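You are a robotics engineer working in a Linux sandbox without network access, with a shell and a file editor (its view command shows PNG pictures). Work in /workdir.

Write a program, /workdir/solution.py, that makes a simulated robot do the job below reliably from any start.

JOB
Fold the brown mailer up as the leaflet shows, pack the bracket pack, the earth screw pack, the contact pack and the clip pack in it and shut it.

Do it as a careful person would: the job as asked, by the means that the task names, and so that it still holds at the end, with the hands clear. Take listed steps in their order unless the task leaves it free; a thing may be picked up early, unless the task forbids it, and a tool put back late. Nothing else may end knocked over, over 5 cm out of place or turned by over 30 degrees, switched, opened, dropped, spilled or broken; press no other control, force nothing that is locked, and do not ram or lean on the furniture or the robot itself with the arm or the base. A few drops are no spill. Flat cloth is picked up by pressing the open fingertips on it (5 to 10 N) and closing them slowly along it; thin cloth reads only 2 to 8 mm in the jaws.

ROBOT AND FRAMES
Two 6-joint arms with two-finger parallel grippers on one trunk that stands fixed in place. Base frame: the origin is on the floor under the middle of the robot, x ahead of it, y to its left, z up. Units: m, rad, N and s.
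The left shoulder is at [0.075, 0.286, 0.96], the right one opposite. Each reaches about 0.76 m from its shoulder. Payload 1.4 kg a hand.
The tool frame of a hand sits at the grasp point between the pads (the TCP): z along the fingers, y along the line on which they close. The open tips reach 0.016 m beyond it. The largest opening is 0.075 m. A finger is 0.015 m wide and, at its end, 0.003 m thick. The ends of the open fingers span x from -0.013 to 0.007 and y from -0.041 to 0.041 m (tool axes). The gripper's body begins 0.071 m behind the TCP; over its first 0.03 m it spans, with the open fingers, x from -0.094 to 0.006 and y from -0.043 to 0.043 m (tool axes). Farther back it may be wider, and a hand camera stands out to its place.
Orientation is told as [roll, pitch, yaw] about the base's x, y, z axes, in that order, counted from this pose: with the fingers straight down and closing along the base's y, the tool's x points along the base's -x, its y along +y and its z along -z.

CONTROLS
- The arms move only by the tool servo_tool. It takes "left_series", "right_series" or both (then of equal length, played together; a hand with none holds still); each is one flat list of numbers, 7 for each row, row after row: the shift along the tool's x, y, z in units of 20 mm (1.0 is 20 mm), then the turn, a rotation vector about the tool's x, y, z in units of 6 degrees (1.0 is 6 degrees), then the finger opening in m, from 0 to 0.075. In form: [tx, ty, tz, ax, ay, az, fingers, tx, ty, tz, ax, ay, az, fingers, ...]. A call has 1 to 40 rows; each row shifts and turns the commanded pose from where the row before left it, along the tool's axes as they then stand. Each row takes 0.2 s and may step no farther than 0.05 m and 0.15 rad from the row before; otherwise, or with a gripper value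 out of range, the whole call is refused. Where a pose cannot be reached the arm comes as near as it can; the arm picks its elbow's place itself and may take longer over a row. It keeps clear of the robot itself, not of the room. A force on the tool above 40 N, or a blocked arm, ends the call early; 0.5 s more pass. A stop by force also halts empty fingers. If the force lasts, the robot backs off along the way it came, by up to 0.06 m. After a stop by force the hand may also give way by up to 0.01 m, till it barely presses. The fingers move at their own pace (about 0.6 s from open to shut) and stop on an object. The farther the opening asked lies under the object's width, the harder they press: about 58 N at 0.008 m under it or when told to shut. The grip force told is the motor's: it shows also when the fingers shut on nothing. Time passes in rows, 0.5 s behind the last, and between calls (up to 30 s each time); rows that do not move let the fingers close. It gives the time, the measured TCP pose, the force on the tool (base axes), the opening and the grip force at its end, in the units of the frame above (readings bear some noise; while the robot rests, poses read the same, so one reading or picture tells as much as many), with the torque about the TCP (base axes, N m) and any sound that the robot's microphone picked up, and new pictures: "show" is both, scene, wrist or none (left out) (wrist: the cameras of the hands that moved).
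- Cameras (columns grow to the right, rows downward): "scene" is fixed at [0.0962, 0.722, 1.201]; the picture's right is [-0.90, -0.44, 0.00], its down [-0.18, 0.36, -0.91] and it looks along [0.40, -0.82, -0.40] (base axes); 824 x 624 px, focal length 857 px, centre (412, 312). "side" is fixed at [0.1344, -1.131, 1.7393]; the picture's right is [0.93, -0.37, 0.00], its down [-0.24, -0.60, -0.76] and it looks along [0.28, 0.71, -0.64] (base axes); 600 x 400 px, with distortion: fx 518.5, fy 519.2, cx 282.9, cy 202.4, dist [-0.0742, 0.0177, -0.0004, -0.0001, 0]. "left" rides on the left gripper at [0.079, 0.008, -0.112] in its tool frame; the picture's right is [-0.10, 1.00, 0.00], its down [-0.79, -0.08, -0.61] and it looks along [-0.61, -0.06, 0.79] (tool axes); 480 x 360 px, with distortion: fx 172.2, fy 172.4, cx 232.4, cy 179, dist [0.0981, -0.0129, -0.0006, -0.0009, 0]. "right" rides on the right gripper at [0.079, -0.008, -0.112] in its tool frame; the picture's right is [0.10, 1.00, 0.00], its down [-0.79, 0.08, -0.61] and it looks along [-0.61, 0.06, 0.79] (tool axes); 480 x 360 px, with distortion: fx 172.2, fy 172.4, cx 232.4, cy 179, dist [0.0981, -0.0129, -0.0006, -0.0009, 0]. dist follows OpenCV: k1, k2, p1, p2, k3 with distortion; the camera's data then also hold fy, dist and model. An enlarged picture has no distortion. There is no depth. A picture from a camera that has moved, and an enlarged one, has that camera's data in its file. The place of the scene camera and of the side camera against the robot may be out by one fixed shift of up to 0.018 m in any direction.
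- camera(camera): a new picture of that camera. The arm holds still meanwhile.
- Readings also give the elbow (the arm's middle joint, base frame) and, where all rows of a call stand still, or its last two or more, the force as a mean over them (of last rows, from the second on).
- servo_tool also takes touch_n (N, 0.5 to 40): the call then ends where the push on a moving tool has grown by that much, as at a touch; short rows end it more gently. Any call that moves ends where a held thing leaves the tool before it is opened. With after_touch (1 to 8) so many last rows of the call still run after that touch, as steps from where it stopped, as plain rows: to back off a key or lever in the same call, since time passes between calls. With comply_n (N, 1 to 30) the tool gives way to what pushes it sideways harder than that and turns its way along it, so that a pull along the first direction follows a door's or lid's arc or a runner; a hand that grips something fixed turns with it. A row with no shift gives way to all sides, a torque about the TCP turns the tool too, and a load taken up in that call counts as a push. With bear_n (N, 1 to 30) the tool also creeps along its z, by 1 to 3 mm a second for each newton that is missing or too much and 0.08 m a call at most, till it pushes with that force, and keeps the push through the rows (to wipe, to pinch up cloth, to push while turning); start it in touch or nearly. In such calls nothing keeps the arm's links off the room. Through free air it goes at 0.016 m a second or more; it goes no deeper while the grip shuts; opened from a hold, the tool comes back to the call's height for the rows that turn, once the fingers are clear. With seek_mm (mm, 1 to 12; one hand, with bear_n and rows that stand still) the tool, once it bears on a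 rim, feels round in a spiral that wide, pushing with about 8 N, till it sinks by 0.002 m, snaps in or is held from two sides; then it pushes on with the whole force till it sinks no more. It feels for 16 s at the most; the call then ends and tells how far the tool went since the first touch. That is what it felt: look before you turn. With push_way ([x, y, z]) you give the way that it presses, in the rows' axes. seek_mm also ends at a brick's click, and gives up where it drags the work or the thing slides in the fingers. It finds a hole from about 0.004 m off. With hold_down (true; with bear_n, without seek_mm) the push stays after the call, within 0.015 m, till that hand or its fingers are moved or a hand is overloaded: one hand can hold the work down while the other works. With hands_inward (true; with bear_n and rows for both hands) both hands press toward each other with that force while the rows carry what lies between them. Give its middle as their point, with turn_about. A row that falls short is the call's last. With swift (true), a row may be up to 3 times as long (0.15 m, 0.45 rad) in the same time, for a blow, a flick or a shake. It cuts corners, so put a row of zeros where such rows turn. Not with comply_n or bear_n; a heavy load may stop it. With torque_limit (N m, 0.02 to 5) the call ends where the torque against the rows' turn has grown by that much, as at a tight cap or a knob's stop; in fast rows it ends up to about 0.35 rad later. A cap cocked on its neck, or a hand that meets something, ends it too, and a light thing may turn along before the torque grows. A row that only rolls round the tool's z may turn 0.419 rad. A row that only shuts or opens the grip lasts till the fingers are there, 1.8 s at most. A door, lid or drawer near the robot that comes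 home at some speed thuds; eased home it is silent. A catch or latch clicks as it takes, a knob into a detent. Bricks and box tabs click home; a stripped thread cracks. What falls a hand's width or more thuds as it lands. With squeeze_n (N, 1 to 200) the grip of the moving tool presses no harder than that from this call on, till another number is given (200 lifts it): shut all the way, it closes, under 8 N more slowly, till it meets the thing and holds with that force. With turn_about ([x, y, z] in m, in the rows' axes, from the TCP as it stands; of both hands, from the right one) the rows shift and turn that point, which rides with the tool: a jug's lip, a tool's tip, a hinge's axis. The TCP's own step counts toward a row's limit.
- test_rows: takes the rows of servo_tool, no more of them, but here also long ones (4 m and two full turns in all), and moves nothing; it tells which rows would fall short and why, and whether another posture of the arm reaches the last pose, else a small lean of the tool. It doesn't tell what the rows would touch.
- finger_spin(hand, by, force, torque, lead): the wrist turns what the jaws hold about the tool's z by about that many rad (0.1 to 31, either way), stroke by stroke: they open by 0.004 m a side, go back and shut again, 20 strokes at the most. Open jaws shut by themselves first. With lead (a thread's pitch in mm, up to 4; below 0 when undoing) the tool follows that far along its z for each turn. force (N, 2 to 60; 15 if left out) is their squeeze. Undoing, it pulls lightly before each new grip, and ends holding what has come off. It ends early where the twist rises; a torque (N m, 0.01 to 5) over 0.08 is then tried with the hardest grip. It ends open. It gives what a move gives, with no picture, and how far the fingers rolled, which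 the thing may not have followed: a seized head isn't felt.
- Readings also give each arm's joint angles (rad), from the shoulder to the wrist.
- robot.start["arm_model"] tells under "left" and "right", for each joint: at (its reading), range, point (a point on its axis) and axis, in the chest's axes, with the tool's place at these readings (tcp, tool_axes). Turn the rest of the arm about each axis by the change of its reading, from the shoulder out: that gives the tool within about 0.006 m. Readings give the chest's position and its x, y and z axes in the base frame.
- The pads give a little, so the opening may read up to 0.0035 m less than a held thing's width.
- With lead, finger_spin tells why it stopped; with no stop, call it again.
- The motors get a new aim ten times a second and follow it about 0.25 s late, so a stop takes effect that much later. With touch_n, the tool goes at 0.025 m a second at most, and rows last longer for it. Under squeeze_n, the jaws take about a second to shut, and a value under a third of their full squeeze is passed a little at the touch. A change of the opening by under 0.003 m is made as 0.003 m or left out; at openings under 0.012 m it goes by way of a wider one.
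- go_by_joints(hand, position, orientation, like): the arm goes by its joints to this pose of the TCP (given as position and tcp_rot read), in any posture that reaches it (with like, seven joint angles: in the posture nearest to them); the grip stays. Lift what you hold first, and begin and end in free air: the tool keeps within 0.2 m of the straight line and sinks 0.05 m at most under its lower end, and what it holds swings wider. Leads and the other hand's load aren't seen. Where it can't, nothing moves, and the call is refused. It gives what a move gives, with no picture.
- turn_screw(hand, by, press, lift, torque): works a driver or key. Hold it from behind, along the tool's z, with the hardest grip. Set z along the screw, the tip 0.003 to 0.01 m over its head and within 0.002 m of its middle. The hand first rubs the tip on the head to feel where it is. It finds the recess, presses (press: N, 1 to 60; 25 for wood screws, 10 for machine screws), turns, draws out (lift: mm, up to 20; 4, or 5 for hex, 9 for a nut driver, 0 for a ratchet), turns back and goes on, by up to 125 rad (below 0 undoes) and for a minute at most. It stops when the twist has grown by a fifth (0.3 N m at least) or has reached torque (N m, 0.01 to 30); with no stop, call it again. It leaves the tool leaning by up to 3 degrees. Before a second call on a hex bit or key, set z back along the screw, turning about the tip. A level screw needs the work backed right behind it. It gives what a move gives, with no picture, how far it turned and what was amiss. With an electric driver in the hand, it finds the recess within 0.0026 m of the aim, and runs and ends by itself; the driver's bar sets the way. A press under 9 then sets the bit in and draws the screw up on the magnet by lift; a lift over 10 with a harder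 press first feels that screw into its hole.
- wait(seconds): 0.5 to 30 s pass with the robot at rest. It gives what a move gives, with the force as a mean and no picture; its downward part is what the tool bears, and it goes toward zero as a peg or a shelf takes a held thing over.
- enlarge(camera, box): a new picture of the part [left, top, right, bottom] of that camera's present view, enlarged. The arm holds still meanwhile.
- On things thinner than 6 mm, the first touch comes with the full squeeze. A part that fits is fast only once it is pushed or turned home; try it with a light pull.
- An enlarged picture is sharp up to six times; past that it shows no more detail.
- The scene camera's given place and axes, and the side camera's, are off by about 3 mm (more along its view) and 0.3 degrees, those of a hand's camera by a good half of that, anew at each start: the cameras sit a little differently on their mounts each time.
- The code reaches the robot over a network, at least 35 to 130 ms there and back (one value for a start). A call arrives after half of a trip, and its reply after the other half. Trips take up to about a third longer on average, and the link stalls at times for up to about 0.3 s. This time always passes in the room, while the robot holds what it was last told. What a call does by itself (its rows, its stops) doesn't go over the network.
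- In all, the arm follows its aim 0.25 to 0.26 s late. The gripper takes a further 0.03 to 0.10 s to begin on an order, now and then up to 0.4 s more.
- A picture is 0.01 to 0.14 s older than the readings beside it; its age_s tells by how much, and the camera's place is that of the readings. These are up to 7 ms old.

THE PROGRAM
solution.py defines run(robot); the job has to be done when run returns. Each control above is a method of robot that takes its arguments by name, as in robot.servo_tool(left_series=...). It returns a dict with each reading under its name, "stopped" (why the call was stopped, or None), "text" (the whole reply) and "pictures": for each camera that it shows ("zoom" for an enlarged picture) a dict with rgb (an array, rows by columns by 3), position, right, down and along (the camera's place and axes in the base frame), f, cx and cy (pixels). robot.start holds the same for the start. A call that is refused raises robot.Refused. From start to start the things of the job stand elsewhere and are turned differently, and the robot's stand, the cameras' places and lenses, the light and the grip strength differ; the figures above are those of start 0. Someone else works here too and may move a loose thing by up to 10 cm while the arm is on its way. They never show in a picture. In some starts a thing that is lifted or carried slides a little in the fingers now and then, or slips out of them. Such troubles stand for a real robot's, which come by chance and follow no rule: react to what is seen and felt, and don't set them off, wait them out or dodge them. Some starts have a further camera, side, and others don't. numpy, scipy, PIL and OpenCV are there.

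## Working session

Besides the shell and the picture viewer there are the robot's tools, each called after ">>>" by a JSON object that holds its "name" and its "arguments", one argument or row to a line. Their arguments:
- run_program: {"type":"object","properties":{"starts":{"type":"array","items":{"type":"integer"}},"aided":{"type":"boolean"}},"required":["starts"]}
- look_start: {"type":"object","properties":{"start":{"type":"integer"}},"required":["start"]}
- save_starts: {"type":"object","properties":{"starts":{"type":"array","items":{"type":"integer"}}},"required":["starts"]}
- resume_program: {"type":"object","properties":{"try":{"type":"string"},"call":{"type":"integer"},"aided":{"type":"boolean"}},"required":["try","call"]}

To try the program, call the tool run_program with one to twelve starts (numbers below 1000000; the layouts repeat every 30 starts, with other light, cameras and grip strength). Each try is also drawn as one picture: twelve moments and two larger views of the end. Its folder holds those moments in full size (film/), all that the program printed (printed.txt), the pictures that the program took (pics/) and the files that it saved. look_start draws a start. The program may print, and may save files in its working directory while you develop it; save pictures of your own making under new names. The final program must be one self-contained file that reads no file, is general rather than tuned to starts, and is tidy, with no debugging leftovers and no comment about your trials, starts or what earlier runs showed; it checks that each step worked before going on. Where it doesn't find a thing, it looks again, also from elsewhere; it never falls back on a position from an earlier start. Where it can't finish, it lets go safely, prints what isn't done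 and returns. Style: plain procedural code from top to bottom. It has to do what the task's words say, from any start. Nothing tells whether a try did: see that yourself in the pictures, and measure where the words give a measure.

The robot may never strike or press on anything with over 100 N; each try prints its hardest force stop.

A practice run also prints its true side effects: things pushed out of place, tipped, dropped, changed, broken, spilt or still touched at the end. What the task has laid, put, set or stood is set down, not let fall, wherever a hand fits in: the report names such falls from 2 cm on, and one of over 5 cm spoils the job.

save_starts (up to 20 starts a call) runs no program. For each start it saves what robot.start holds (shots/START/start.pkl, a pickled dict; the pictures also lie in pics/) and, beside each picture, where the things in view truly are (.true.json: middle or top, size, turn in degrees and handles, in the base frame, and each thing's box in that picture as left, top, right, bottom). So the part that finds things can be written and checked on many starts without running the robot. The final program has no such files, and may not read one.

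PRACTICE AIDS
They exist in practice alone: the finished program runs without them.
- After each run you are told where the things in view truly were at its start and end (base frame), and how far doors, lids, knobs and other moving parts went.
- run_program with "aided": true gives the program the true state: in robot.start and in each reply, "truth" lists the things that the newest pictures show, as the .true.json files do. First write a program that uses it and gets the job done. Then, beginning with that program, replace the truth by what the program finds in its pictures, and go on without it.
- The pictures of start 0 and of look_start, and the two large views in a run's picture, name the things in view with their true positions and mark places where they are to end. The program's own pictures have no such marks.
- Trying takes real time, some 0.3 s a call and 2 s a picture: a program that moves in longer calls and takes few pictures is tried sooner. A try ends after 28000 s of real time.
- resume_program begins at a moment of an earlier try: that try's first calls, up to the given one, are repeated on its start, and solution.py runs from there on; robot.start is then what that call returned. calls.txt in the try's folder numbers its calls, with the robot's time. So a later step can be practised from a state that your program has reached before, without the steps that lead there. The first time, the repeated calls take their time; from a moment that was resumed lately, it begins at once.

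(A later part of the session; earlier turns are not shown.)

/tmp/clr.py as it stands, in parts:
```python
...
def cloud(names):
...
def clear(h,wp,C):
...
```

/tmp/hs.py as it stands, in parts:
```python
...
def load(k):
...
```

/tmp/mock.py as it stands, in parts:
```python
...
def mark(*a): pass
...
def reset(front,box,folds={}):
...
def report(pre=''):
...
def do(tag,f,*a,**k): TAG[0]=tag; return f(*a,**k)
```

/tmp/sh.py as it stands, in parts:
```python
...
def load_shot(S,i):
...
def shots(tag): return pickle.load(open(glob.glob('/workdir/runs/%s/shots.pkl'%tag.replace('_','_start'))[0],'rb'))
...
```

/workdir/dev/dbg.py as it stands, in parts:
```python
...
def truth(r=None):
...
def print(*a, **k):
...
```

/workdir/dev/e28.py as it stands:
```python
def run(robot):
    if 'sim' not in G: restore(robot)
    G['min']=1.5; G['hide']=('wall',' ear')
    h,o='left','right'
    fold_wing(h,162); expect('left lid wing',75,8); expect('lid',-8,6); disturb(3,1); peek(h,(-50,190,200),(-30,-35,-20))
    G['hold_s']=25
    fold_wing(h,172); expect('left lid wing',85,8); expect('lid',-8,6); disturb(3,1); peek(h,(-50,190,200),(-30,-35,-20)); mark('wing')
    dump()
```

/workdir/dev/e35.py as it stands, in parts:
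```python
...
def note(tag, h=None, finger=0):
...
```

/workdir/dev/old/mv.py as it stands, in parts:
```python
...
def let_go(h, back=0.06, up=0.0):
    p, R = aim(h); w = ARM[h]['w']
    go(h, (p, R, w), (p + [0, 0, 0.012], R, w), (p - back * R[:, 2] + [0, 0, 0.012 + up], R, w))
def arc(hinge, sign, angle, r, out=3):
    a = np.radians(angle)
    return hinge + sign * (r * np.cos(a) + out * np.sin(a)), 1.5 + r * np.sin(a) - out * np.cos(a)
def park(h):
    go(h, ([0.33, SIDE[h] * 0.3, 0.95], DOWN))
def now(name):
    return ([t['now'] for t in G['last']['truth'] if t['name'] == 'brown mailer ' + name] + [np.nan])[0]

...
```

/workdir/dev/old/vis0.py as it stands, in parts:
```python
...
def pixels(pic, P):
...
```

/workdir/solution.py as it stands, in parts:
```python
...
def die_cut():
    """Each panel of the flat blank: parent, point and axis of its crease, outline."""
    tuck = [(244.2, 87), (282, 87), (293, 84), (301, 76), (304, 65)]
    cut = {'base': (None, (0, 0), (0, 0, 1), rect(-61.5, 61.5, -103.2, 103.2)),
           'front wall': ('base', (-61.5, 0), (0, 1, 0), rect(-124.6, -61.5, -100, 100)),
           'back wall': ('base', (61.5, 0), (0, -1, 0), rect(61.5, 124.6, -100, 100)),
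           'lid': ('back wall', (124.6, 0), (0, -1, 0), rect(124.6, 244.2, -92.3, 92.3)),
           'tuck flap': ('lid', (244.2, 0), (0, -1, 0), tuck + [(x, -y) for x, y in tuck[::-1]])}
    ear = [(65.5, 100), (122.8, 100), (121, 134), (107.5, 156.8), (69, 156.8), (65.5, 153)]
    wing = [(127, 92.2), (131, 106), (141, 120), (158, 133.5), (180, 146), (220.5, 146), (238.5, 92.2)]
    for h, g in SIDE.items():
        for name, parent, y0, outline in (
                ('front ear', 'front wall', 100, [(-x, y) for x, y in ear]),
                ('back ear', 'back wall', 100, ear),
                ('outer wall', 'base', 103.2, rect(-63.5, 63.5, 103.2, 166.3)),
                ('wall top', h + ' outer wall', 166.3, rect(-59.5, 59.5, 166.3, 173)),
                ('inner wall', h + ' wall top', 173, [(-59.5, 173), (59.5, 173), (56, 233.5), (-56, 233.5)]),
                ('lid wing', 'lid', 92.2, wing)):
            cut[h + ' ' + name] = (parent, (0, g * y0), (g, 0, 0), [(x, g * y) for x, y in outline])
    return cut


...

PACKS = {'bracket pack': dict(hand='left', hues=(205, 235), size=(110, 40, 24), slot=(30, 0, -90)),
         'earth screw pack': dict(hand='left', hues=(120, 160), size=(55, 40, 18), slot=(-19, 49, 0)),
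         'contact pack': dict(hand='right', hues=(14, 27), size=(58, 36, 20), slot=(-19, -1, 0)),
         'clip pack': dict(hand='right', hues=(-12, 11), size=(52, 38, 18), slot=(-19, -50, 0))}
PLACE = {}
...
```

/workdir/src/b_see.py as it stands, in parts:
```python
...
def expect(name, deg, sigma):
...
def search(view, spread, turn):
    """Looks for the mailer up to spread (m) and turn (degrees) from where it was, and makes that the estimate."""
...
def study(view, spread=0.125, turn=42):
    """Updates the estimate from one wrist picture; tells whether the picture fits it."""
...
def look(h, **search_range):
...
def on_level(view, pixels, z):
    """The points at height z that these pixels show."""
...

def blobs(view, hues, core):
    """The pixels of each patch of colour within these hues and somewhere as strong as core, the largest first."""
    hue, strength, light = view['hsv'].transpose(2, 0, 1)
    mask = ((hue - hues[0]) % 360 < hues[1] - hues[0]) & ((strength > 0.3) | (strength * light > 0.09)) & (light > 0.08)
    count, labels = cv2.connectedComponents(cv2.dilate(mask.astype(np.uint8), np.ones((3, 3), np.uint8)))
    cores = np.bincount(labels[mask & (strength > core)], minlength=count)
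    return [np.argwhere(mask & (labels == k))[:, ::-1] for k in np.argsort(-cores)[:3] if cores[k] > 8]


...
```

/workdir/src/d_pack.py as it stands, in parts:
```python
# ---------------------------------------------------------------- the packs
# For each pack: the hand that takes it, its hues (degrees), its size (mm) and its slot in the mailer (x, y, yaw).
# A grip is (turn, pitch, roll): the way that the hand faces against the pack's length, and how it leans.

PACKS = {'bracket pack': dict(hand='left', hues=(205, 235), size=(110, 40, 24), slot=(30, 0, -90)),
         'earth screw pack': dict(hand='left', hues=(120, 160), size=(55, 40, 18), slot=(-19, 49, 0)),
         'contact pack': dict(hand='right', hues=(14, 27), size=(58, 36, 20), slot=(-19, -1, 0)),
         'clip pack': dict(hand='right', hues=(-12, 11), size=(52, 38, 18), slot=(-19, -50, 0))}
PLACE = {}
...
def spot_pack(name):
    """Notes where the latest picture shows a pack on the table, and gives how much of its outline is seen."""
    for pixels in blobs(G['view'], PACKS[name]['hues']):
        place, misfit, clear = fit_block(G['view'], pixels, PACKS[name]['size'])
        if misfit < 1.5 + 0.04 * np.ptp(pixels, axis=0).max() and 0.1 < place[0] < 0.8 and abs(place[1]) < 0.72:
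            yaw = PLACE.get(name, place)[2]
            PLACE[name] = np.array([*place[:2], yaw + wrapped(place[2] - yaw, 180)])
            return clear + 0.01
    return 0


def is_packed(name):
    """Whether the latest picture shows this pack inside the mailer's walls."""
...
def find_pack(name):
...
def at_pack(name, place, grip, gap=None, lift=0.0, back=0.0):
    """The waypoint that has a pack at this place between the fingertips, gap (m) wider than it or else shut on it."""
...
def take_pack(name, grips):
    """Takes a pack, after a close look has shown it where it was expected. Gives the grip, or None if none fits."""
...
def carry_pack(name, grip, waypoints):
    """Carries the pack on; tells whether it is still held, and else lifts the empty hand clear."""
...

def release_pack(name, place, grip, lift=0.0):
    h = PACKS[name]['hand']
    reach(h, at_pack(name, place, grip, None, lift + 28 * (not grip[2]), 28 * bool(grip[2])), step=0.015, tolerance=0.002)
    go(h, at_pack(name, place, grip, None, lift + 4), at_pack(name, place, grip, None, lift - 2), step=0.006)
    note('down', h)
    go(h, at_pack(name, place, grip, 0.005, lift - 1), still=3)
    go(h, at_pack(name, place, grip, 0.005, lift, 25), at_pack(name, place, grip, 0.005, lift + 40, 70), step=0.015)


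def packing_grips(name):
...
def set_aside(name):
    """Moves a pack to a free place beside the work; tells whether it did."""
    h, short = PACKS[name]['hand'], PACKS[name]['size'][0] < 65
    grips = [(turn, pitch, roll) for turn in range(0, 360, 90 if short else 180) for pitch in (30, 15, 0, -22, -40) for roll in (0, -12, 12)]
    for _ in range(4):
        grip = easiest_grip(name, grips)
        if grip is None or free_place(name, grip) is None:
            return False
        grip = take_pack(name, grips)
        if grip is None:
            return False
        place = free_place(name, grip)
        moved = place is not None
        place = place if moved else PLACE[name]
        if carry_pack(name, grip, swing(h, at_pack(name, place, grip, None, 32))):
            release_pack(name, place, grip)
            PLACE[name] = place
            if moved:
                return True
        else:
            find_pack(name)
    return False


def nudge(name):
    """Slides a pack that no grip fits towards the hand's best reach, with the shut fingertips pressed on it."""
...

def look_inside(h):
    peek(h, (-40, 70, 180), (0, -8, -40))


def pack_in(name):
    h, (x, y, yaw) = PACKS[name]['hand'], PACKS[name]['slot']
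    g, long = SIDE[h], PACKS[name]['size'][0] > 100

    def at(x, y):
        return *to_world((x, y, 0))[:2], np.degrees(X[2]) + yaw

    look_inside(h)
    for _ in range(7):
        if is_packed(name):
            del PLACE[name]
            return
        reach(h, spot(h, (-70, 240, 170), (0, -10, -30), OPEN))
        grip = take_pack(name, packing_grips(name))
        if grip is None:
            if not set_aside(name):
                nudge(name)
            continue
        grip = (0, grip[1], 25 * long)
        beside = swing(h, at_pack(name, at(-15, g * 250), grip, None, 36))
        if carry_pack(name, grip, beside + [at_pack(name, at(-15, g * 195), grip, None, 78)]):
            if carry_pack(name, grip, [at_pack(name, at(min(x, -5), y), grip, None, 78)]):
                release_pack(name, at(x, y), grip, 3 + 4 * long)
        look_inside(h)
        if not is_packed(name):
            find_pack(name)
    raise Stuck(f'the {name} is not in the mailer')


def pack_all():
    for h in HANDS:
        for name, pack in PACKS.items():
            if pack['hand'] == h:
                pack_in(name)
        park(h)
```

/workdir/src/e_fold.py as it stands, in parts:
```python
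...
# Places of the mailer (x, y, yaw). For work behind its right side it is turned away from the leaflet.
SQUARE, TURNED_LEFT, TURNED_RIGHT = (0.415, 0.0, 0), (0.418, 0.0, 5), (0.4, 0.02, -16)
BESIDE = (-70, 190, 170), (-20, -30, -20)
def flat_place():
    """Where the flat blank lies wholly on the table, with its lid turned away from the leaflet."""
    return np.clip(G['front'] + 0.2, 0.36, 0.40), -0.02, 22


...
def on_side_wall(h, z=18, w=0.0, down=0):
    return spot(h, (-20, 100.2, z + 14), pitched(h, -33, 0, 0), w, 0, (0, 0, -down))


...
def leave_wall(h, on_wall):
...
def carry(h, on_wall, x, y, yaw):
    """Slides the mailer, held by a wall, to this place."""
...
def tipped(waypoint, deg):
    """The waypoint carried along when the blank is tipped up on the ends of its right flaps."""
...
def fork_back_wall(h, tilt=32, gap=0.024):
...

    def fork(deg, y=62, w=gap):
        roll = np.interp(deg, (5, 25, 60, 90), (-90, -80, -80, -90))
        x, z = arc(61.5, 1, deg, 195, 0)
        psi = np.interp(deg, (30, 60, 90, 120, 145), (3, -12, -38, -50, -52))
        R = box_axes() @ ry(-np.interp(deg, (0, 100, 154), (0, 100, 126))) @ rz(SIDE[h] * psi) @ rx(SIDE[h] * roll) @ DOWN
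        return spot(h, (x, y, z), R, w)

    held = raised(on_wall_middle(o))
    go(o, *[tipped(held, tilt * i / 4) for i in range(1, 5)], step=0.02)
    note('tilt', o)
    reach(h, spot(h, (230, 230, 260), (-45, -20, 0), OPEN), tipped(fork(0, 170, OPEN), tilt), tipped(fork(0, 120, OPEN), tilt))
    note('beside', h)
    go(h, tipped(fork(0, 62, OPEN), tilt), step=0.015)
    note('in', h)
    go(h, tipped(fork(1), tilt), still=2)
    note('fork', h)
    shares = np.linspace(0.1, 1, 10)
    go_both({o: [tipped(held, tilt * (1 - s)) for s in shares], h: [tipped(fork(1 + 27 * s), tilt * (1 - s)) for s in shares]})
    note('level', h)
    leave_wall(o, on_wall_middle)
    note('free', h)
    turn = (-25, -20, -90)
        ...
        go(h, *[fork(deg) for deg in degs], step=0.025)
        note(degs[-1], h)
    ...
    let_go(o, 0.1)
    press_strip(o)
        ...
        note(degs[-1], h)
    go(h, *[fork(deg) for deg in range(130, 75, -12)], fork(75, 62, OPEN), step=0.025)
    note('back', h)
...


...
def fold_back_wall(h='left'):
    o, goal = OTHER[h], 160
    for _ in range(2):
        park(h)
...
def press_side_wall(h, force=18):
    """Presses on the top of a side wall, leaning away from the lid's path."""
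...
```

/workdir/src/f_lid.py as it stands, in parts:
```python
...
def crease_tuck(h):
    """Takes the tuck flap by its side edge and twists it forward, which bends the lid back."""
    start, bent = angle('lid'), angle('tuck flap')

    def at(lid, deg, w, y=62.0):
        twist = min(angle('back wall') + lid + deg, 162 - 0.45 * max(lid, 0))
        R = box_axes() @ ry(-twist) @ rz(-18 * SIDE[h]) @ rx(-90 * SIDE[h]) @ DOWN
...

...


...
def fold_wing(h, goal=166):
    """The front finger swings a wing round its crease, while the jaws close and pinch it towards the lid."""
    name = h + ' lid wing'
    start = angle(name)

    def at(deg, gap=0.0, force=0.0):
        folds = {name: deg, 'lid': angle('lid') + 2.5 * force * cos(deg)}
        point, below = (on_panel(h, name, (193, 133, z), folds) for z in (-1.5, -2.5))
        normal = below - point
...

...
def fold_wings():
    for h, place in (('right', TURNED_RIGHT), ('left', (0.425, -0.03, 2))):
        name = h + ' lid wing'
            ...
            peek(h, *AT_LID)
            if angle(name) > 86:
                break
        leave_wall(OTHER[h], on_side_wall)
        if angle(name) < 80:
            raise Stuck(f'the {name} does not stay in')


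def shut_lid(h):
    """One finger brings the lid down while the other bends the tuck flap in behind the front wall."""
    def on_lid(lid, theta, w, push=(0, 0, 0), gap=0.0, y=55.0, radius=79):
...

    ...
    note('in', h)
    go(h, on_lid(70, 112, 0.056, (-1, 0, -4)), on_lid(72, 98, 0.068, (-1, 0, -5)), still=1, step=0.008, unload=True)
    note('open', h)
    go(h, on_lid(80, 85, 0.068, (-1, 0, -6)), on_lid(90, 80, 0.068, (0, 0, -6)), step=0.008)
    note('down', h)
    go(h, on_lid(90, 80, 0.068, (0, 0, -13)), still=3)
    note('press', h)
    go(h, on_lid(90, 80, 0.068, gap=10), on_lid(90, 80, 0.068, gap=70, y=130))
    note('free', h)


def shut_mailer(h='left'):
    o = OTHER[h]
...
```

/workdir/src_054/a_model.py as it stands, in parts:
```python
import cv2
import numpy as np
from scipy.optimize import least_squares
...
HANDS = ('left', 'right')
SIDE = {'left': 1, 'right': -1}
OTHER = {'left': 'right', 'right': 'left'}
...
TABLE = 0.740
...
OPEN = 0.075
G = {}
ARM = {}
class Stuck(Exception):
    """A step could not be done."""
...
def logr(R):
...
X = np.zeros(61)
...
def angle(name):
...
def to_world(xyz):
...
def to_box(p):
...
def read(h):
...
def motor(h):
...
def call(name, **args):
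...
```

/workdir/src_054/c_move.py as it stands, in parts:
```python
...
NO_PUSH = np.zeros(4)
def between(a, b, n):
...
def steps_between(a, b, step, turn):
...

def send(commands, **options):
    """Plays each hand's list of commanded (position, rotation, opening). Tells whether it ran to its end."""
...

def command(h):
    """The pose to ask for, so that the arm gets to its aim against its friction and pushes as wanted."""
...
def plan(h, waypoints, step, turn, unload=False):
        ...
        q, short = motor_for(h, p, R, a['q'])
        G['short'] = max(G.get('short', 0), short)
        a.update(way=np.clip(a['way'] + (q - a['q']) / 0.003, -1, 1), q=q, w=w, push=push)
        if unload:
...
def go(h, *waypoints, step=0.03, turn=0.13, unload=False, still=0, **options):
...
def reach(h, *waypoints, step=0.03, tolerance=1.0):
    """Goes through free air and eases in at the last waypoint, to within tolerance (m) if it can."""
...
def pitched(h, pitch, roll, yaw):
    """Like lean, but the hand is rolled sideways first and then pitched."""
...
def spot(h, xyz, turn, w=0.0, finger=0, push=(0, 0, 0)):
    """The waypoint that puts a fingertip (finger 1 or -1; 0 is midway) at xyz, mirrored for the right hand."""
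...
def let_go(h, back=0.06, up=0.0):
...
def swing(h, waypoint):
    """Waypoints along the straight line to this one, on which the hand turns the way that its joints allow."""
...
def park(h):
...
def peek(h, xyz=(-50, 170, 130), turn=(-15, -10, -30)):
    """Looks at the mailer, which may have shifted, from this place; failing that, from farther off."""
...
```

```bash
cd /workdir && python - <<'E'
import re
def sub(p,a,b,n=1):
    s=open(p).read(); assert s.count(a)>=1,(p,a[:60]); open(p,'w').write(s.replace(a,b) if n==0 else s.replace(a,b,n))
p='src/b_see.py'
sub(p,'''def blobs(view, hues, core):
    """The pixels of each patch of colour within these hues and somewhere as strong as core, the largest first."""
    hue, strength, light = view['hsv'].transpose(2, 0, 1)
    mask = ((hue - hues[0]) % 360 < hues[1] - hues[0]) & ((strength > 0.3) | (strength * light > 0.09)) & (light > 0.08)
    count, labels = cv2.connectedComponents(cv2.dilate(mask.astype(np.uint8), np.ones((3, 3), np.uint8)))
    cores = np.bincount(labels[mask & (strength > core)], minlength=count)''','''def coloured(view, hues, least):
    """The pixels within these hues whose colour is stronger than least."""
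    hue, strength, light = view['hsv'].transpose(2, 0, 1)
    return ((hue - hues[0]) % 360 < hues[1] - hues[0]) & (strength > least) & (light > 0.08)


def blobs(view, hues, least):
    """The pixels of each patch within these hues whose core is stronger than least, the largest first."""
    mask = coloured(view, hues, 0.09 / np.maximum(view['hsv'][..., 2], 0.3))
    count, labels = cv2.connectedComponents(cv2.dilate(mask.astype(np.uint8), np.ones((3, 3), np.uint8)))
    cores = np.bincount(labels[coloured(view, hues, max(least, 0.38))], minlength=count)''')
p='src/d_pack.py'
sub(p,'''# For each pack: the hand that takes it, its hues (degrees), its size (mm) and its slot in the mailer (x, y, yaw).''',
'''# For each pack: the hand that takes it, its hues (degrees), the strength of colour that tells it from the rest,
# its size (mm) and its slot in the mailer (x, y, yaw).''')
sub(p,'''hues=(205, 235), size=(110, 40, 24), slot=(30, 0, -90))''','''hues=(205, 235), strength=0.2, size=(110, 40, 24), slot=(30, 0, -90))''')
sub(p,'''hues=(120, 160), size=(55, 40, 18), slot=(-19, 49, 0))''','''hues=(120, 160), strength=0.2, size=(55, 40, 18), slot=(-19, 49, 0))''')
sub(p,'''hues=(14, 27), size''','''hues=(14, 27), strength=0.55, size''')
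sub(p,'''hues=(-12, 11), size''','''hues=(-12, 11), strength=0.42, size''')
sub(p,'''    for pixels in blobs(G['view'], PACKS[name]['hues']):
        place,''','''    for pixels in blobs(G['view'], PACKS[name]['hues'], PACKS[name]['strength']):
        place,''')
sub(p,'''    for pixels in blobs(G['view'], PACKS[name]['hues']):
        x, y, _ = to_box(on_level(G['view'], pixels.mean(0), TABLE + 0.018))
        if abs(x) < 56 and abs(y) < 94:
            return True
    return False
''','''    pixels = np.argwhere(coloured(G['view'], PACKS[name]['hues'], PACKS[name]['strength']))[:, ::-1]
    return (np.abs(to_box(on_level(G['view'], pixels, TABLE + 0.018))[:, :2]) < (60, 97)).all(1).sum() > 36
''')
sub(p,'''def release_pack(name, place, grip, lift=0.0):
    h = PACKS[name]['hand']
    reach(h, at_pack(name, place, grip, None, lift + 28 * (not grip[2]), 28 * bool(grip[2])), step=0.015, tolerance=0.002)
    go(h, at_pack(name, place, grip, None, lift + 4), at_pack(name, place, grip, None, lift - 2), step=0.006)
''','''def release_pack(name, entry, place, grip, lift=0.0):
    """Lowers the pack at entry, slides it on to its place and lets it go."""
    h = PACKS[name]['hand']
    reach(h, at_pack(name, entry, grip, None, lift + 28 * (not grip[2]), 28 * bool(grip[2])), step=0.015, tolerance=0.002)
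    go(h, at_pack(name, entry, grip, None, lift + 3), at_pack(name, place, grip, None, lift + 2), at_pack(name, place, grip, None, lift - 2),
       step=0.006)
''')
sub(p,"            release_pack(name, place, grip)\n","            release_pack(name, place, place, grip)\n")
s=open(p).read(); i=s.index('def look_inside(h):')
s=s[:i]+'''def look_inside(h):
    peek(h, (-40, 70, 180), (0, -8, -40))


def seen_inside(name):
    h = PACKS[name]['hand']
    look_inside(h)
    if not is_packed(name):
        peek(h, (10, 40, 140), (-5, -5, -70))
    return is_packed(name)


def has_moved(h):
    """Looks at the mailer with this free hand, and tells whether it stands elsewhere than before."""
    was = X[:2].copy()
    if not look(h):
        peek(h, *BESIDE)
    return np.linalg.norm(X[:2] - was) > 0.012


def put_in(name, grip):
    """Carries the pack in low and lifts it over the side wall. Small packs are slid back, out of the tuck flap's way."""
    h, (x, y, yaw) = PACKS[name]['hand'], PACKS[name]['slot']
    long = PACKS[name]['size'][0] > 100
    grip = (0, grip[1], 25 * long)

    def at(x, y):
        return *to_world((x, y, 0))[:2], np.degrees(X[2]) + yaw

    low = swing(h, at_pack(name, at(-15, SIDE[h] * 250), grip, None, 36))
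    for _ in range(3):
        if not carry_pack(name, grip, low + [at_pack(name, at(-15, SIDE[h] * 195), grip, None, 78)]):
            return
        low = []
        if has_moved(OTHER[h]):
            continue
        if not carry_pack(name, grip, [at_pack(name, at(min(x, -5), y), grip, None, 78)]):
            return
        if not has_moved(OTHER[h]):
            release_pack(name, at(x, y), at(x + (2 if long else 10), y), grip, 3 + 4 * long)
            return
    raise Stuck('the mailer does not stay in one place')


def pack_in(name):
    h = PACKS[name]['hand']
    for _ in range(7):
        reach(h, *swing(h, spot(h, (-70, 240, 170), (0, -10, -30), OPEN)))
        grip = take_pack(name, packing_grips(name))
        if grip is None:
            if not set_aside(name):
                nudge(name)
            continue
        put_in(name, grip)
        if seen_inside(name):
            del PLACE[name]
            return
        find_pack(name)
    raise Stuck(f'the {name} is not in the mailer')


def pack_all():
    for h in HANDS:
        peek(OTHER[h], *BESIDE)
        look_inside(h)
        for name, pack in PACKS.items():
            if pack['hand'] == h:
                pack_in(name)
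    park('left')
    park('right')
'''
open(p,'w').write(s)

p='src/c_move.py'
s=open(p).read(); i=s.index('def send('); j=s.index('def command(h)')
s=s[:i]+'''def send(commands, resumes=3, **options):
    """Plays each hand's list of commanded (position, rotation, opening). Tells whether it ran to its end.

    Card that slides between the fingers also counts as a thing leaving the tool; such a stop is passed over."""
    rows, poses = {h: [] for h in commands}, {h: [ARM[h]['cmd']] for h in commands}
    for i in range(max(map(len, commands.values()))):
        goal = {h: c[min(i, len(c) - 1)] for h, c in commands.items()}
        n = max(steps_between(poses[h][-1], goal[h], 0.048, 0.145) for h in commands)
        for h in commands:
            for p, R in between(poses[h][-1], goal[h], n):
                p0, R0 = poses[h][-1][:2]
                rows[h].append([*((p - p0) @ R0 / 0.02), *(logr(R0.T @ R) / np.radians(6)), goal[h][2]])
                poses[h].append((p, R, goal[h][2]))
    for i in range(0, len(rows[h]), 40):
        reply = call('servo_tool', **{h + '_series': np.ravel(rows[h][i:i + 40]).tolist() for h in commands}, **options)
        if reply['stopped'] or 'out of reach' in reply['text'] or 'short by' in reply['text']:
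            G['stop'] = reply['text']  # dev
            slid = re.search(r'in row (\\d+).*left the tool', reply['text'])
            rest = slid and {h: poses[h][i + int(slid[1]):] if h in commands else [(*ARM[h]['cmd'], ARM[h]['w'])] for h in HANDS}
            for h in HANDS if reply['stopped'] else commands:
                ARM[h].update(cmd=read(h), sure=False)
            if slid and resumes:
                return send(rest, resumes - 1)
            for h in commands:
                ARM[h].update(q=motor(h), way=np.zeros(6), load=np.zeros(6), push=NO_PUSH)
            return False
        for h in commands:
            ARM[h]['cmd'] = poses[h][i:i + 41][-1][:2]
    return True


'''+s[j:]
s=s.replace("        G['short'] = max(G.get('short', 0), short)\n","        G['short'] = max(G.get('short', 0), short)  # dev\n")
open(p,'w').write(s)
sub('src/a_model.py','import cv2\n','import re\n\nimport cv2\n')

p='src/e_fold.py'
sub(p,"return np.clip(G['front'] + 0.2, 0.36, 0.40), -0.02, 22","return np.interp(G['front'], (0.15, 0.3), (0.362, 0.39)), -0.02, 22")
sub(p,'''    def fork(deg, y=62, w=gap):
''','''    def fork(deg, w=gap, out=0):
        y = np.interp(deg, (30, 60), (52, 62)) + out
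''')
sub(p,'''    go(o, *[tipped(held, tilt * i / 4) for i in range(1, 5)], step=0.02)
    note('tilt', o)
    reach(h, spot(h, (230, 230, 260), (-45, -20, 0), OPEN), tipped(fork(0, 170, OPEN), tilt), tipped(fork(0, 120, OPEN), tilt))
    note('beside', h)
    go(h, tipped(fork(0, 62, OPEN), tilt), step=0.015)
''','''    go(h, spot(h, (230, 230, 260), (-45, -20, 0), OPEN))
    go(o, *[tipped(held, tilt * i / 4) for i in range(1, 5)], step=0.02)
    note('tilt', o)
    reach(h, tipped(fork(0, OPEN, 118), tilt), tipped(fork(0, OPEN, 68), tilt))
    note('beside', h)
    reach(h, tipped(fork(0, OPEN), tilt), step=0.015, tolerance=0.006)
''')
sub(p,"fork(75, 62, OPEN)","fork(75, OPEN)")
sub(p,'''    o, goal = OTHER[h], 160
    for _ in range(2):''','''    o, goal = OTHER[h], 160
    for _ in range(3):''')
sub(p,"spot(h, (-20, 100.2, z + 14), pitched(h, -33, 0, 0), w","spot(h, (-20, 100.2, z + 14), pitched(h, -43, 0, 0), w")

p='src/f_lid.py'
sub(p,"(193, 133, z)","(183, 136, z)")
sub(p,'''            if angle(name) > 86:
                break
        leave_wall(OTHER[h], on_side_wall)
        if angle(name) < 80:
            raise Stuck(f'the {name} does not stay in')
''','''            if angle(name) > 73:
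                break
        leave_wall(OTHER[h], on_side_wall)
        if angle(name) < 73:
            raise Stuck(f'the {name} does not stay in')
        # Seen nearly edge on, a wing's angle is told only roughly.
        expect(name, 96, 3)
''')
sub(p,'''    go(h, on_lid(70, 112, 0.056, (-1, 0, -4)), on_lid(72, 98, 0.068, (-1, 0, -5)), still=1, step=0.008, unload=True)
    note('open', h)
    go(h, on_lid(80, 85, 0.068, (-1, 0, -6)), on_lid(90, 80, 0.068, (0, 0, -6)), step=0.008)
    note('down', h)
    go(h, on_lid(90, 80, 0.068, (0, 0, -13)), still=3)
    note('press', h)
    go(h, on_lid(90, 80, 0.068, gap=10), on_lid(90, 80, 0.068, gap=70, y=130))
''','''    w = ARM[h]['w']
    go(h, on_lid(71, 114, w, (-1, 0, -4)), on_lid(74, 104, w, (-1, 0, -4)), on_lid(78, 94, w, (-1, 0, -5)), step=0.008, turn=0.08, unload=True)
    note('open', h)
    go(h, on_lid(84, 84, w, (-1, 0, -6)), on_lid(90, 80, w, (0, 0, -6)), step=0.008)
    note('down', h)
    go(h, on_lid(90, 80, w, (0, 0, -13)), still=3)
    note('press', h)
    go(h, on_lid(90, 80, w, gap=10), on_lid(90, 80, w, gap=70, y=130))
''')
E
grep -h "look.* li=" runs/058_*/log.txt runs/05[2457]_*/log.txt | grep "li=[89][0-9]/" | sed -E 's/.*err//; s/ [lr](iwa|owa|wto|fea|bea|lwi)=[0-9\/]+//g'
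cat > /tmp/m16.py <<'E'
exec(open('/tmp/clr.py').read())
for h,place in (('left',TURNED_RIGHT),('right',(0.425,-.03,2)),('right',TURNED_LEFT),('left',(.38,0,0)),('right',(.36,0,0)),('right',(.48,-.09,12)),('left',(.48,-.09,12))):
  for lid in (-12,8):
    F={'front wall':89,'back wall':90,'lid':lid,'tuck flap':50,'left lid wing':97,'right lid wing':97}
    reset(.15,place,F); C=cloud(['lid','tuck flap',h+' lid wing','front wall'])
    o=[]
    for z in (140,115,72,18):
        c=clear(h,on_side_wall(h,z,.04),C); k=min(c,key=c.get); o.append('%s %.0f'%(k[-5:],c[k][0]))
    print(h,place,lid,o)
  do('take',take_wall,h,on_side_wall); report('   ')
E
python /tmp/m16.py
```

```text
 [-4.  9.  1.] bwa=88/91 li=89/91 tfl=83/89
 [2. 4. 0.] bwa=87/91 li=93/91 tfl=84/88
 [8. 1. 1.] bwa=87/91 li=95/91 tfl=84/88
 [-4.  0. -0.] bwa=87/91 li=86/83 tfl=79/96
 [-6.  1. -0.] bwa=88/91 li=89/91 tfl=83/89
 [-6.  7.  1.] bwa=88/91 li=93/91 tfl=85/89
 [-0.  5.  1.] bwa=88/91 li=90/91 tfl=82/89
 [-0. -8. -0.] bwa=88/91 li=89/91 tfl=83/89
 [-3.  1. -0.] bwa=87/91 li=90/91 tfl=81/88
 [-5.  1.  0.] bwa=87/91 li=90/91 tfl=82/89
 [17. -6. -8.] li=88/46 tfl=88/40
 [ 2.  1. -0.] li=89/91 tfl=83/88
left (0.4, 0.02, -16) -12 [' wing 43', ' wing 39', ' wall 39', ' wall 2']
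left (0.4, 0.02, -16) 8 [' flap 13', ' wing 13', ' flap 3', ' wall 2']
right (0.425, -0.03, 2) -12 [' wing 43', ' wing 39', ' wall 39', ' wall 2']
right (0.425, -0.03, 2) 8 [' flap 13', ' wing 13', ' flap 3', ' wall 2']
right (0.418, 0.0, 5) -12 [' wing 43', ' wing 39', ' wall 39', ' wall 2']
right (0.418, 0.0, 5) 8 [' flap 13', ' wing 13', ' flap 3', ' wall 2']
left (0.38, 0, 0) -12 [' wing 43', ' wing 39', ' wall 39', ' wall 2']
left (0.38, 0, 0) 8 [' flap 13', ' wing 13', ' flap 3', ' wall 2']
    take l slab 27
right (0.36, 0, 0) -12 [' wing 43', ' wing 39', ' wall 39', ' wall 2']
right (0.36, 0, 0) 8 [' flap 13', ' wing 13', ' flap 3', ' wall 2']
    take r slab 7
right (0.48, -0.09, 12) -12 [' wing 43', ' wing 39', ' wall 39', ' wall 2']
right (0.48, -0.09, 12) 8 [' flap 13', ' wing 13', ' flap 3', ' wall 2']
left (0.48, -0.09, 12) -12 [' wing 43', ' wing 39', ' wall 39', ' wall 2']
left (0.48, -0.09, 12) 8 [' flap 13', ' wing 13', ' flap 3', ' wall 2']
```

```bash
cd /workdir && python - <<'E'
def sub(p,a,b,n=1):
    s=open(p).read(); assert s.count(a)>=1,(p,a[:60]); open(p,'w').write(s.replace(a,b) if n==0 else s.replace(a,b,n))
sub('src/e_fold.py',"spot(h, (-20, 100.2, z + 14), pitched(h, -43, 0, 0), w","spot(h, (-13 - 0.25 * z, 100.2, z + 19), pitched(h, -43, 0, 0), w")
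p='src/f_lid.py'
s=open(p).read(); i=s.index("def shut_mailer(")
s=s[:i]+'''def press_lid(h):
    def at(z, down=0):
        return spot(h, (-38, 25, z), (-15, -15, -20), 0.04, 0, (0, 0, -down))

    reach(h, at(160), at(120))
    go(h, at(66, 6), at(63, 16), step=0.006, still=3)
    let_go(h)


def shut_mailer(h='left'):
    """A lid that springs up is opened again, by its tuck flap, and shut anew; one that stops short is pressed home."""
    o = OTHER[h]
    for attempt in range(7):
        if angle('lid') > 68:
            press_lid(h)
        else:
            park(h)
            peek(o, *BESIDE)
            press_side_wall(o)
            peek(h, *BESIDE)
            if angle('lid') > 25:
                crease_tuck(h)
                if attempt == 2:
                    let_go(o, 0.08)
                    fold_wings()
                    continue
            shut_lid(h)
            let_go(o, 0.08)
            park(o)
        expect('back wall', 90.5, 0.7)
        expect('lid', 91, 25)
        expect('tuck flap', 88, 15)
        peek(h, *BESIDE)
        if angle('back wall') + angle('lid') > 177.5:
            park(h)
            return
    raise Stuck('the lid does not stay shut')
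'''
open(p,'w').write(s)
E
python /tmp/m16.py | head -4
cat > /tmp/lc.py <<'E'
import sys,re; sys.argv=sys.argv[:1]
exec(open('/tmp/sh.py').read())
for d in sorted(glob.glob('/workdir/runs/05[2-8]_*')):
    try: L=open(d+'/log.txt').read().split('\n'); S=pickle.load(open(d+'/shots.pkl','rb'))
    except: continue
    for k,l in enumerate(L):
        if 'look#' in l and any(x.startswith('free l') and 'lwi' in x for x in L[k-2:k]):
            i=int(re.search(r'#(\d+)',l)[1]); h,v=load_shot(S,i); expect('back wall',90.5,.7); expect('lid',91,25); ok=study(v); T=truth()
            print(d[-12:],i,ok,'%.2f'%G['share'],'%.1f'%(angle('lid')+angle('back wall')),T.get('lid',{}).get('now'),'tuck %.0f'%angle('tuck flap'))
E
python /tmp/lc.py
```

```text
left (0.4, 0.02, -16) -12 [' wing 70', ' wall 57', ' wall 35', ' wall 7']
left (0.4, 0.02, -16) 8 [' flap 41', ' wing 34', ' flap 8', ' wing 7']
right (0.425, -0.03, 2) -12 [' wing 70', ' wall 57', ' wall 35', ' wall 7']
right (0.425, -0.03, 2) 8 [' flap 41', ' wing 34', ' flap 8', ' wing 7']
s/057_start3 7 True 0.87 177.2 91.3 tuck 84
/058_start15 82 True 0.88 177.4 91.0 tuck 85
/058_start28 88 True 0.75 141.7 50.1 tuck 51
/058_start28 92 True 0.87 183.8 91.2 tuck 87
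/058_start31 85 True 0.88 140.3 49.8 tuck 56
/058_start31 86 True 0.87 140.9 49.8 tuck 54
/058_start31 89 True 0.91 177.8 91.4 tuck 85
/058_start35 81 True 0.79 140.8 50.7 tuck 77
/058_start35 85 True 0.91 173.6 82.6 tuck 126
/058_start37 77 True 0.89 177.3 91.0 tuck 85
/058_start38 81 True 0.84 182.0 90.9 tuck 86
/058_start40 79 True 0.87 183.5 91.0 tuck 87
/058_start42 80 True 0.86 177.4 91.0 tuck 85
/058_start43 88 True 0.87 183.4 91.1 tuck 87
/058_start44 80 True 0.86 181.0 91.0 tuck 86
```

```bash
cd /workdir && sed -i 's/angle(.lid.) > 177.5/angle('"'"'lid'"'"') > 175.7/' src/f_lid.py && grep -n 175.7 src/f_lid.py && cat > /tmp/m17.py <<'E'
exec(open('/tmp/mock.py').read())
F={'front wall':89,'back wall':90,'lid':-12,'tuck flap':50}
for h in HANDS: F.update({h+' outer wall':90,h+' wall top':85,h+' inner wall':95,h+' front ear':90,h+' back ear':90})
def spot_pack(n): return 1
def is_packed(n): return True
def holds_pack(n,g): return True
for front in (.15,.3):
    reset(front,(.42,0,5),F)
    PLACE.update({'bracket pack':np.array([.42,.38,0]),'earth screw pack':np.array([.38,.46,0]),'contact pack':np.array([.4,-.36,30]),'clip pack':np.array([.36,-.45,0])})
    do('pack',pack_all); do('wings',fold_wings); do('shut',shut_mailer); do('press',press_lid,'left'); report(front)
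    reset(front,(.41,0,15),{'front wall':80}); G['minw']=.003
    do('back',fold_back_wall); report(front)
E
python /tmp/m17.py
cat > dev/final.py <<'E'
# builds the tidy solution.py
import glob,re,ast,sys
s=''.join(open(f).read() for f in sorted(glob.glob('/workdir/src/[a-y]_*.py')))
s='\n'.join(l for l in s.split('\n') if not re.match(r'\s*(note|mark)\(',l) and not l.endswith('# dev'))
ast.parse(s); assert 'note(' not in s and 'mark(' not in s
open(sys.argv[1] if len(sys.argv)>1 else '/workdir/solution.py','w').write(s)
print(len(s.split('\n')),'lines')
E
python dev/final.py /tmp/final.py; python -m pyflakes /tmp/final.py 2>&1 | head; diff <(cat src/[a-y]_*.py) /tmp/final.py | grep -c '^<'
```

```text
172:        if angle('back wall') + angle('lid') > 175.7:
0.15 pack r side -19
0.15 pack l side -19
0.15 wings r J3 0.20, slab 10, side 23
0.15 wings l side 23
0.15 back l slab 16, wall 19
0.3 pack r side -19
0.3 pack l side -19
0.3 wings r J3 0.20, slab 10, side 23
0.3 wings l side 23
1841 lines
python3.13: No module named pyflakes
67
```

```bash
cd /workdir && python - <<'E'
def sub(p,a,b,n=1):
    s=open(p).read(); assert s.count(a)>=1,(p,a[:60]); open(p,'w').write(s.replace(a,b) if n==0 else s.replace(a,b,n))
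p='src/f_lid.py'
sub(p,"(('right', TURNED_RIGHT), ('left', (0.425, -0.03, 2)))","(('right', TURNED_RIGHT), ('left', SHUTTING))")
sub(p,'''                break
        leave_wall(OTHER[h], on_side_wall)
        if angle(name) < 73:''','''                break
        carry(OTHER[h], on_side_wall, *SHUTTING)
        leave_wall(OTHER[h], on_side_wall)
        if angle(name) < 73:''')
sub('src/e_fold.py',"SQUARE, TURNED_LEFT, TURNED_RIGHT = (0.415, 0.0, 0), (0.418, 0.0, 5), (0.4, 0.02, -16)","SQUARE, TURNED_LEFT, TURNED_RIGHT, SHUTTING = (0.415, 0.0, 0), (0.418, 0.0, 5), (0.4, 0.02, -16), (0.425, -0.03, 2)")
E
python /tmp/m17.py; python dev/mk.py :; rm -rf src_060; cp -r src src_060
```

```text
0.15 pack r side -19
0.15 pack l side -19
0.15 wings r J3 0.20, side 23
0.15 wings l side 23
0.15 back l slab 16, wall 19
0.3 pack r side -19
0.3 pack l side -19
0.3 wings r J3 0.20, side 23
0.3 wings l side 23
```

>>> {"name": "run_program", "arguments": {
  "starts": [46,47,48,49,51,53,54,55,56,57,59,65],
  "aided": true
}}

```text
start 46: the program ran to its end; ended at 1192 s after 646 calls; force stops 0; side effects: none; picture: runs/060_start46/film.png
truly, at the start (base frame, m): brown mailer middle [0.348, -0.068, 0.741], turned -85.0 degrees; bracket pack middle [0.337, 0.306, 0.752], turned -11.0 degrees; brown mailer inside top [0.352, -0.068, 0.743], turned -85.0 degrees; earth screw pack middle [0.449, 0.192, 0.749], turned 153.0 degrees; contact pack middle [0.402, -0.473, 0.75], turned 7.0 degrees; clip pack middle [0.321, -0.402, 0.749], turned -31.0 degrees; brown mailer right inner wall middle [0.365, -0.271, 0.741], turned to 0.0 degrees (shut 90.0, open 0.0); brown mailer right wall top middle [0.362, -0.237, 0.741], turned to 0.0 degrees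 (shut 90.0, open 0.0); brown mailer right outer wall middle [0.359, -0.202, 0.741], turned to 0.0 degrees (shut 90.0, open 0.0); brown mailer right back ear middle [0.45, -0.187, 0.741], turned to 0.0 degrees (shut 90.0, open 0.0); brown mailer left front ear middle [0.247, 0.052, 0.741], turned to -0.0 degrees (shut 90.0, open 0.0); brown mailer right front ear middle [0.267, -0.202, 0.741], turned to -0.0 degrees (shut 90.0, open 0.0); brown mailer front wall middle [0.256, -0.075, 0.741], turned to 0.0 degrees (shut 90.0, open 0.0); brown mailer left outer wall middle [0.338, 0.067, 0.741], turned to 0.0 degrees (shut 90.0, open 0.0); brown mailer left wall top middle [0.335, 0.101, 0.741], turned to 0.0 degrees (shut 90.0, open 0.0); brown mailer left inner wall middle [0.332, 0.136, 0.741], turned to 0.0 degrees (shut 90.0, open 0.0)
truly, at the end (base frame, m): brown mailer middle [0.423, -0.033, 0.741], turned -92.0 degrees; bracket pack middle [0.46, -0.032, 0.755], turned -91.0 degrees; brown mailer inside top [0.427, -0.033, 0.743], turned -92.0 degrees; earth screw pack middle [0.413, 0.018, 0.752], turned 178.0 degrees; contact pack middle [0.409, -0.034, 0.753], turned 1.0 degrees; clip pack middle [0.408, -0.083, 0.752], turned -2.0 degrees; brown mailer right wall top middle [0.42, -0.133, 0.805], turned to 83.5 degrees (shut 90.0, open 0.0); brown mailer right front ear middle [0.386, -0.132, 0.772], turned to 89.5 degrees (shut 90.0, open 0.0); brown mailer right outer wall middle [0.42, -0.136, 0.773], turned to 89.6 degrees (shut 90.0, open 0.0); brown mailer right inner wall middle [0.42, -0.129, 0.774], turned to 95.8 degrees (shut 90.0, open 0.0); brown mailer right lid wing middle [0.421, -0.122, 0.779], turned to 97.8 degrees (shut 90.0, open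 0.0); brown mailer right back ear middle [0.454, -0.134, 0.771], turned to 89.6 degrees (shut 90.0, open 0.0); brown mailer left wall top middle [0.426, 0.067, 0.805], turned to 81.0 degrees (shut 90.0, open 0.0); brown mailer left front ear middle [0.391, 0.068, 0.772], turned to 89.5 degrees (shut 90.0, open 0.0); brown mailer left outer wall middle [0.426, 0.071, 0.773], turned to 89.6 degrees (shut 90.0, open 0.0); brown mailer left inner wall middle [0.426, 0.064, 0.775], turned to 98.3 degrees (shut 90.0, open 0.0)
truly, parts that move: brown mailer right inner wall turns from 90 (shut) to 0 (open) degrees: 0 at the start, 0 to 114.3 on the way, 95.8 at the end; brown mailer right wall top turns from 90 (shut) to 0 (open) degrees: 0 at the start, -0.5 to 99.5 on the way, 83.5 at the end; brown mailer right outer wall turns from 90 (shut) to 0 (open) degrees: 0 at the start, 0 to 90.4 on the way, 89.6 at the end; brown mailer right back ear turns from 90 (shut) to 0 (open) degrees: 0 at the start, -26 to 146 on the way, 89.6 at the end; brown mailer left front ear turns from 90 (shut) to 0 (open) degrees: -0 at the start, -1.4 to 148.5 on the way, 89.5 at the end; brown mailer right front ear turns from 90 (shut) to 0 (open) degrees: -0 at the start, -1.4 to 149.3 on the way, 89.5 at the end; brown mailer front wall turns from 90 (shut) to 0 (open) degrees: 0 at the start, 0 to 133.8 on the way, 89.5 at the end; brown mailer left outer wall turns from 90 (shut) to 0 (open) degrees: 0 at the start, -0.7 to 90.4 on the way, 89.6 at the end
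The mailer is folded, packed and shut.

start 47: the program ran to its end; ended at 1188 s after 652 calls; force stops 0; side effects: none; picture: runs/060_start47/film.png
truly, at the start (base frame, m): brown mailer middle [0.31, -0.073, 0.741], turned -98.0 degrees; bracket pack middle [0.301, 0.248, 0.752], turned -72.0 degrees; brown mailer inside top [0.314, -0.074, 0.743], turned -98.0 degrees; earth screw pack middle [0.464, 0.187, 0.749], turned 92.0 degrees; contact pack middle [0.316, -0.494, 0.75], turned -16.0 degrees; clip pack middle [0.356, -0.368, 0.749], turned 140.0 degrees; brown mailer left front ear middle [0.237, 0.066, 0.741], turned to -0.0 degrees (shut 90.0, open 0.0); brown mailer left outer wall middle [0.329, 0.061, 0.741], turned to 0.0 degrees (shut 90.0, open 0.0); brown mailer right back ear middle [0.383, -0.212, 0.741], turned to 0.0 degrees (shut 90.0, open 0.0); brown mailer left wall top middle [0.334, 0.095, 0.741], turned to 0.0 degrees (shut 90.0, open 0.0); brown mailer right inner wall middle [0.281, -0.275, 0.741], turned to 0.0 degrees (shut 90.0, open 0.0); brown mailer right wall top middle [0.286, -0.241, 0.741], turned to 0.0 degrees (shut 90.0, open 0.0); brown mailer front wall middle [0.218, -0.06, 0.741], turned to 0.0 degrees (shut 90.0, open 0.0); brown mailer left inner wall middle [0.338, 0.129, 0.741], turned to 0.0 degrees (shut 90.0, open 0.0); brown mailer right outer wall middle [0.291, -0.207, 0.741], turned to 0.0 degrees (shut 90.0, open 0.0); brown mailer right lid wing middle [0.477, -0.213, 0.741], turned to 0.0 degrees (shut 90.0, open 0.0)
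truly, at the end (base frame, m): brown mailer middle [0.428, -0.039, 0.741], turned -91.0 degrees; bracket pack middle [0.466, -0.035, 0.755], turned -90.0 degrees; brown mailer inside top [0.432, -0.039, 0.743], turned -91.0 degrees; earth screw pack middle [0.41, 0.011, 0.752], turned -180.0 degrees; contact pack middle [0.414, -0.041, 0.753], turned -2.0 degrees; clip pack middle [0.418, -0.091, 0.752], turned 180.0 degrees; brown mailer right wall top middle [0.426, -0.139, 0.805], turned to 87.0 degrees (shut 90.0, open 0.0); brown mailer right front ear middle [0.391, -0.138, 0.772], turned to 89.5 degrees (shut 90.0, open 0.0); brown mailer right outer wall middle [0.426, -0.142, 0.773], turned to 89.6 degrees (shut 90.0, open 0.0); brown mailer right inner wall middle [0.426, -0.135, 0.774], turned to 92.4 degrees (shut 90.0, open 0.0); leaflet middle [0.599, -0.46, 0.883], turned -87.0 degrees; brown mailer right lid wing middle [0.426, -0.13, 0.779], turned to 92.8 degrees (shut 90.0, open 0.0); brown mailer right back ear middle [0.459, -0.14, 0.771], turned to 89.6 degrees (shut 90.0, open 0.0); brown mailer left wall top middle [0.43, 0.061, 0.805], turned to 81.0 degrees (shut 90.0, open 0.0); brown mailer left front ear middle [0.395, 0.062, 0.772], turned to 89.5 degrees (shut 90.0, open 0.0); brown mailer left outer wall middle [0.43, 0.065, 0.773], turned to 89.6 degrees (shut 90.0, open 0.0)
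truly, parts that move: brown mailer left front ear turns from 90 (shut) to 0 (open) degrees: -0 at the start, -8.3 to 151.8 on the way, 89.5 at the end; brown mailer left outer wall turns from 90 (shut) to 0 (open) degrees: 0 at the start, -0.6 to 90.4 on the way, 89.6 at the end; brown mailer right back ear turns from 90 (shut) to 0 (open) degrees: 0 at the start, -18.1 to 148 on the way, 89.6 at the end; brown mailer left wall top turns from 90 (shut) to 0 (open) degrees: 0 at the start, -0.3 to 98.5 on the way, 81 at the end; brown mailer right inner wall turns from 90 (shut) to 0 (open) degrees: 0 at the start, 0 to 115.2 on the way, 92.4 at the end; brown mailer right wall top turns from 90 (shut) to 0 (open) degrees: 0 at the start, -0.4 to 99.7 on the way, 87 at the end; brown mailer front wall turns from 90 (shut) to 0 (open) degrees: 0 at the start, 0 to 138.8 on the way, 89.2 at the end; brown mailer left inner wall turns from 90 (shut) to 0 (open) degrees: 0 at the start, -0.1 to 115.7 on the way, 98.3 at the end
The mailer is folded, packed and shut.

start 48: the program ran to its end; ended at 1064 s after 601 calls; force stops 0; side effects: none; picture: runs/060_start48/film.png
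truly, at the start (base frame, m): brown mailer middle [0.367, -0.018, 0.741], turned -76.0 degrees; bracket pack middle [0.449, 0.373, 0.752], turned -49.0 degrees; brown mailer inside top [0.371, -0.017, 0.743], turned -76.0 degrees; earth screw pack middle [0.463, 0.246, 0.749], turned 18.0 degrees; contact pack middle [0.53, -0.292, 0.75], turned -70.0 degrees; clip pack middle [0.399, -0.31, 0.749], turned -72.0 degrees; brown mailer right front ear middle [0.309, -0.164, 0.741], turned to -0.0 degrees (shut 90.0, open 0.0); brown mailer right outer wall middle [0.4, -0.149, 0.741], turned to 0.0 degrees (shut 90.0, open 0.0); brown mailer front wall middle [0.277, -0.041, 0.741], turned to 0.0 degrees (shut 90.0, open 0.0); brown mailer right wall top middle [0.408, -0.183, 0.741], turned to 0.0 degrees (shut 90.0, open 0.0); brown mailer left wall top middle [0.325, 0.147, 0.741], turned to 0.0 degrees (shut 90.0, open 0.0); brown mailer left inner wall middle [0.317, 0.18, 0.741], turned to 0.0 degrees (shut 90.0, open 0.0); brown mailer left outer wall middle [0.334, 0.113, 0.741], turned to 0.0 degrees (shut 90.0, open 0.0); brown mailer right inner wall middle [0.417, -0.216, 0.741], turned to 0.0 degrees (shut 90.0, open 0.0); brown mailer left front ear middle [0.247, 0.083, 0.741], turned to -0.0 degrees (shut 90.0, open 0.0); brown mailer left back ear middle [0.424, 0.128, 0.741], turned to 0.0 degrees (shut 90.0, open 0.0)
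truly, at the end (base frame, m): brown mailer middle [0.427, -0.037, 0.741], turned -89.0 degrees; bracket pack middle [0.465, -0.04, 0.755], turned -90.0 degrees; brown mailer inside top [0.431, -0.037, 0.743], turned -89.0 degrees; earth screw pack middle [0.416, 0.014, 0.752], turned 1.0 degrees; contact pack middle [0.413, -0.039, 0.753], turned 3.0 degrees; clip pack middle [0.418, -0.09, 0.752], turned 1.0 degrees; brown mailer right wall top middle [0.429, -0.137, 0.804], turned to 92.8 degrees (shut 90.0, open 0.0); brown mailer right front ear middle [0.395, -0.138, 0.772], turned to 89.5 degrees (shut 90.0, open 0.0); brown mailer right outer wall middle [0.429, -0.14, 0.773], turned to 89.6 degrees (shut 90.0, open 0.0); brown mailer right inner wall middle [0.429, -0.133, 0.773], turned to 86.5 degrees (shut 90.0, open 0.0); brown mailer right lid wing middle [0.429, -0.128, 0.779], turned to 92.1 degrees (shut 90.0, open 0.0); brown mailer right back ear middle [0.463, -0.136, 0.771], turned to 89.6 degrees (shut 90.0, open 0.0); brown mailer left wall top middle [0.426, 0.063, 0.805], turned to 81.0 degrees (shut 90.0, open 0.0); brown mailer left front ear middle [0.391, 0.063, 0.772], turned to 89.5 degrees (shut 90.0, open 0.0); brown mailer left outer wall middle [0.426, 0.067, 0.773], turned to 89.6 degrees (shut 90.0, open 0.0); brown mailer left inner wall middle [0.426, 0.06, 0.775], turned to 98.2 degrees (shut 90.0, open 0.0)
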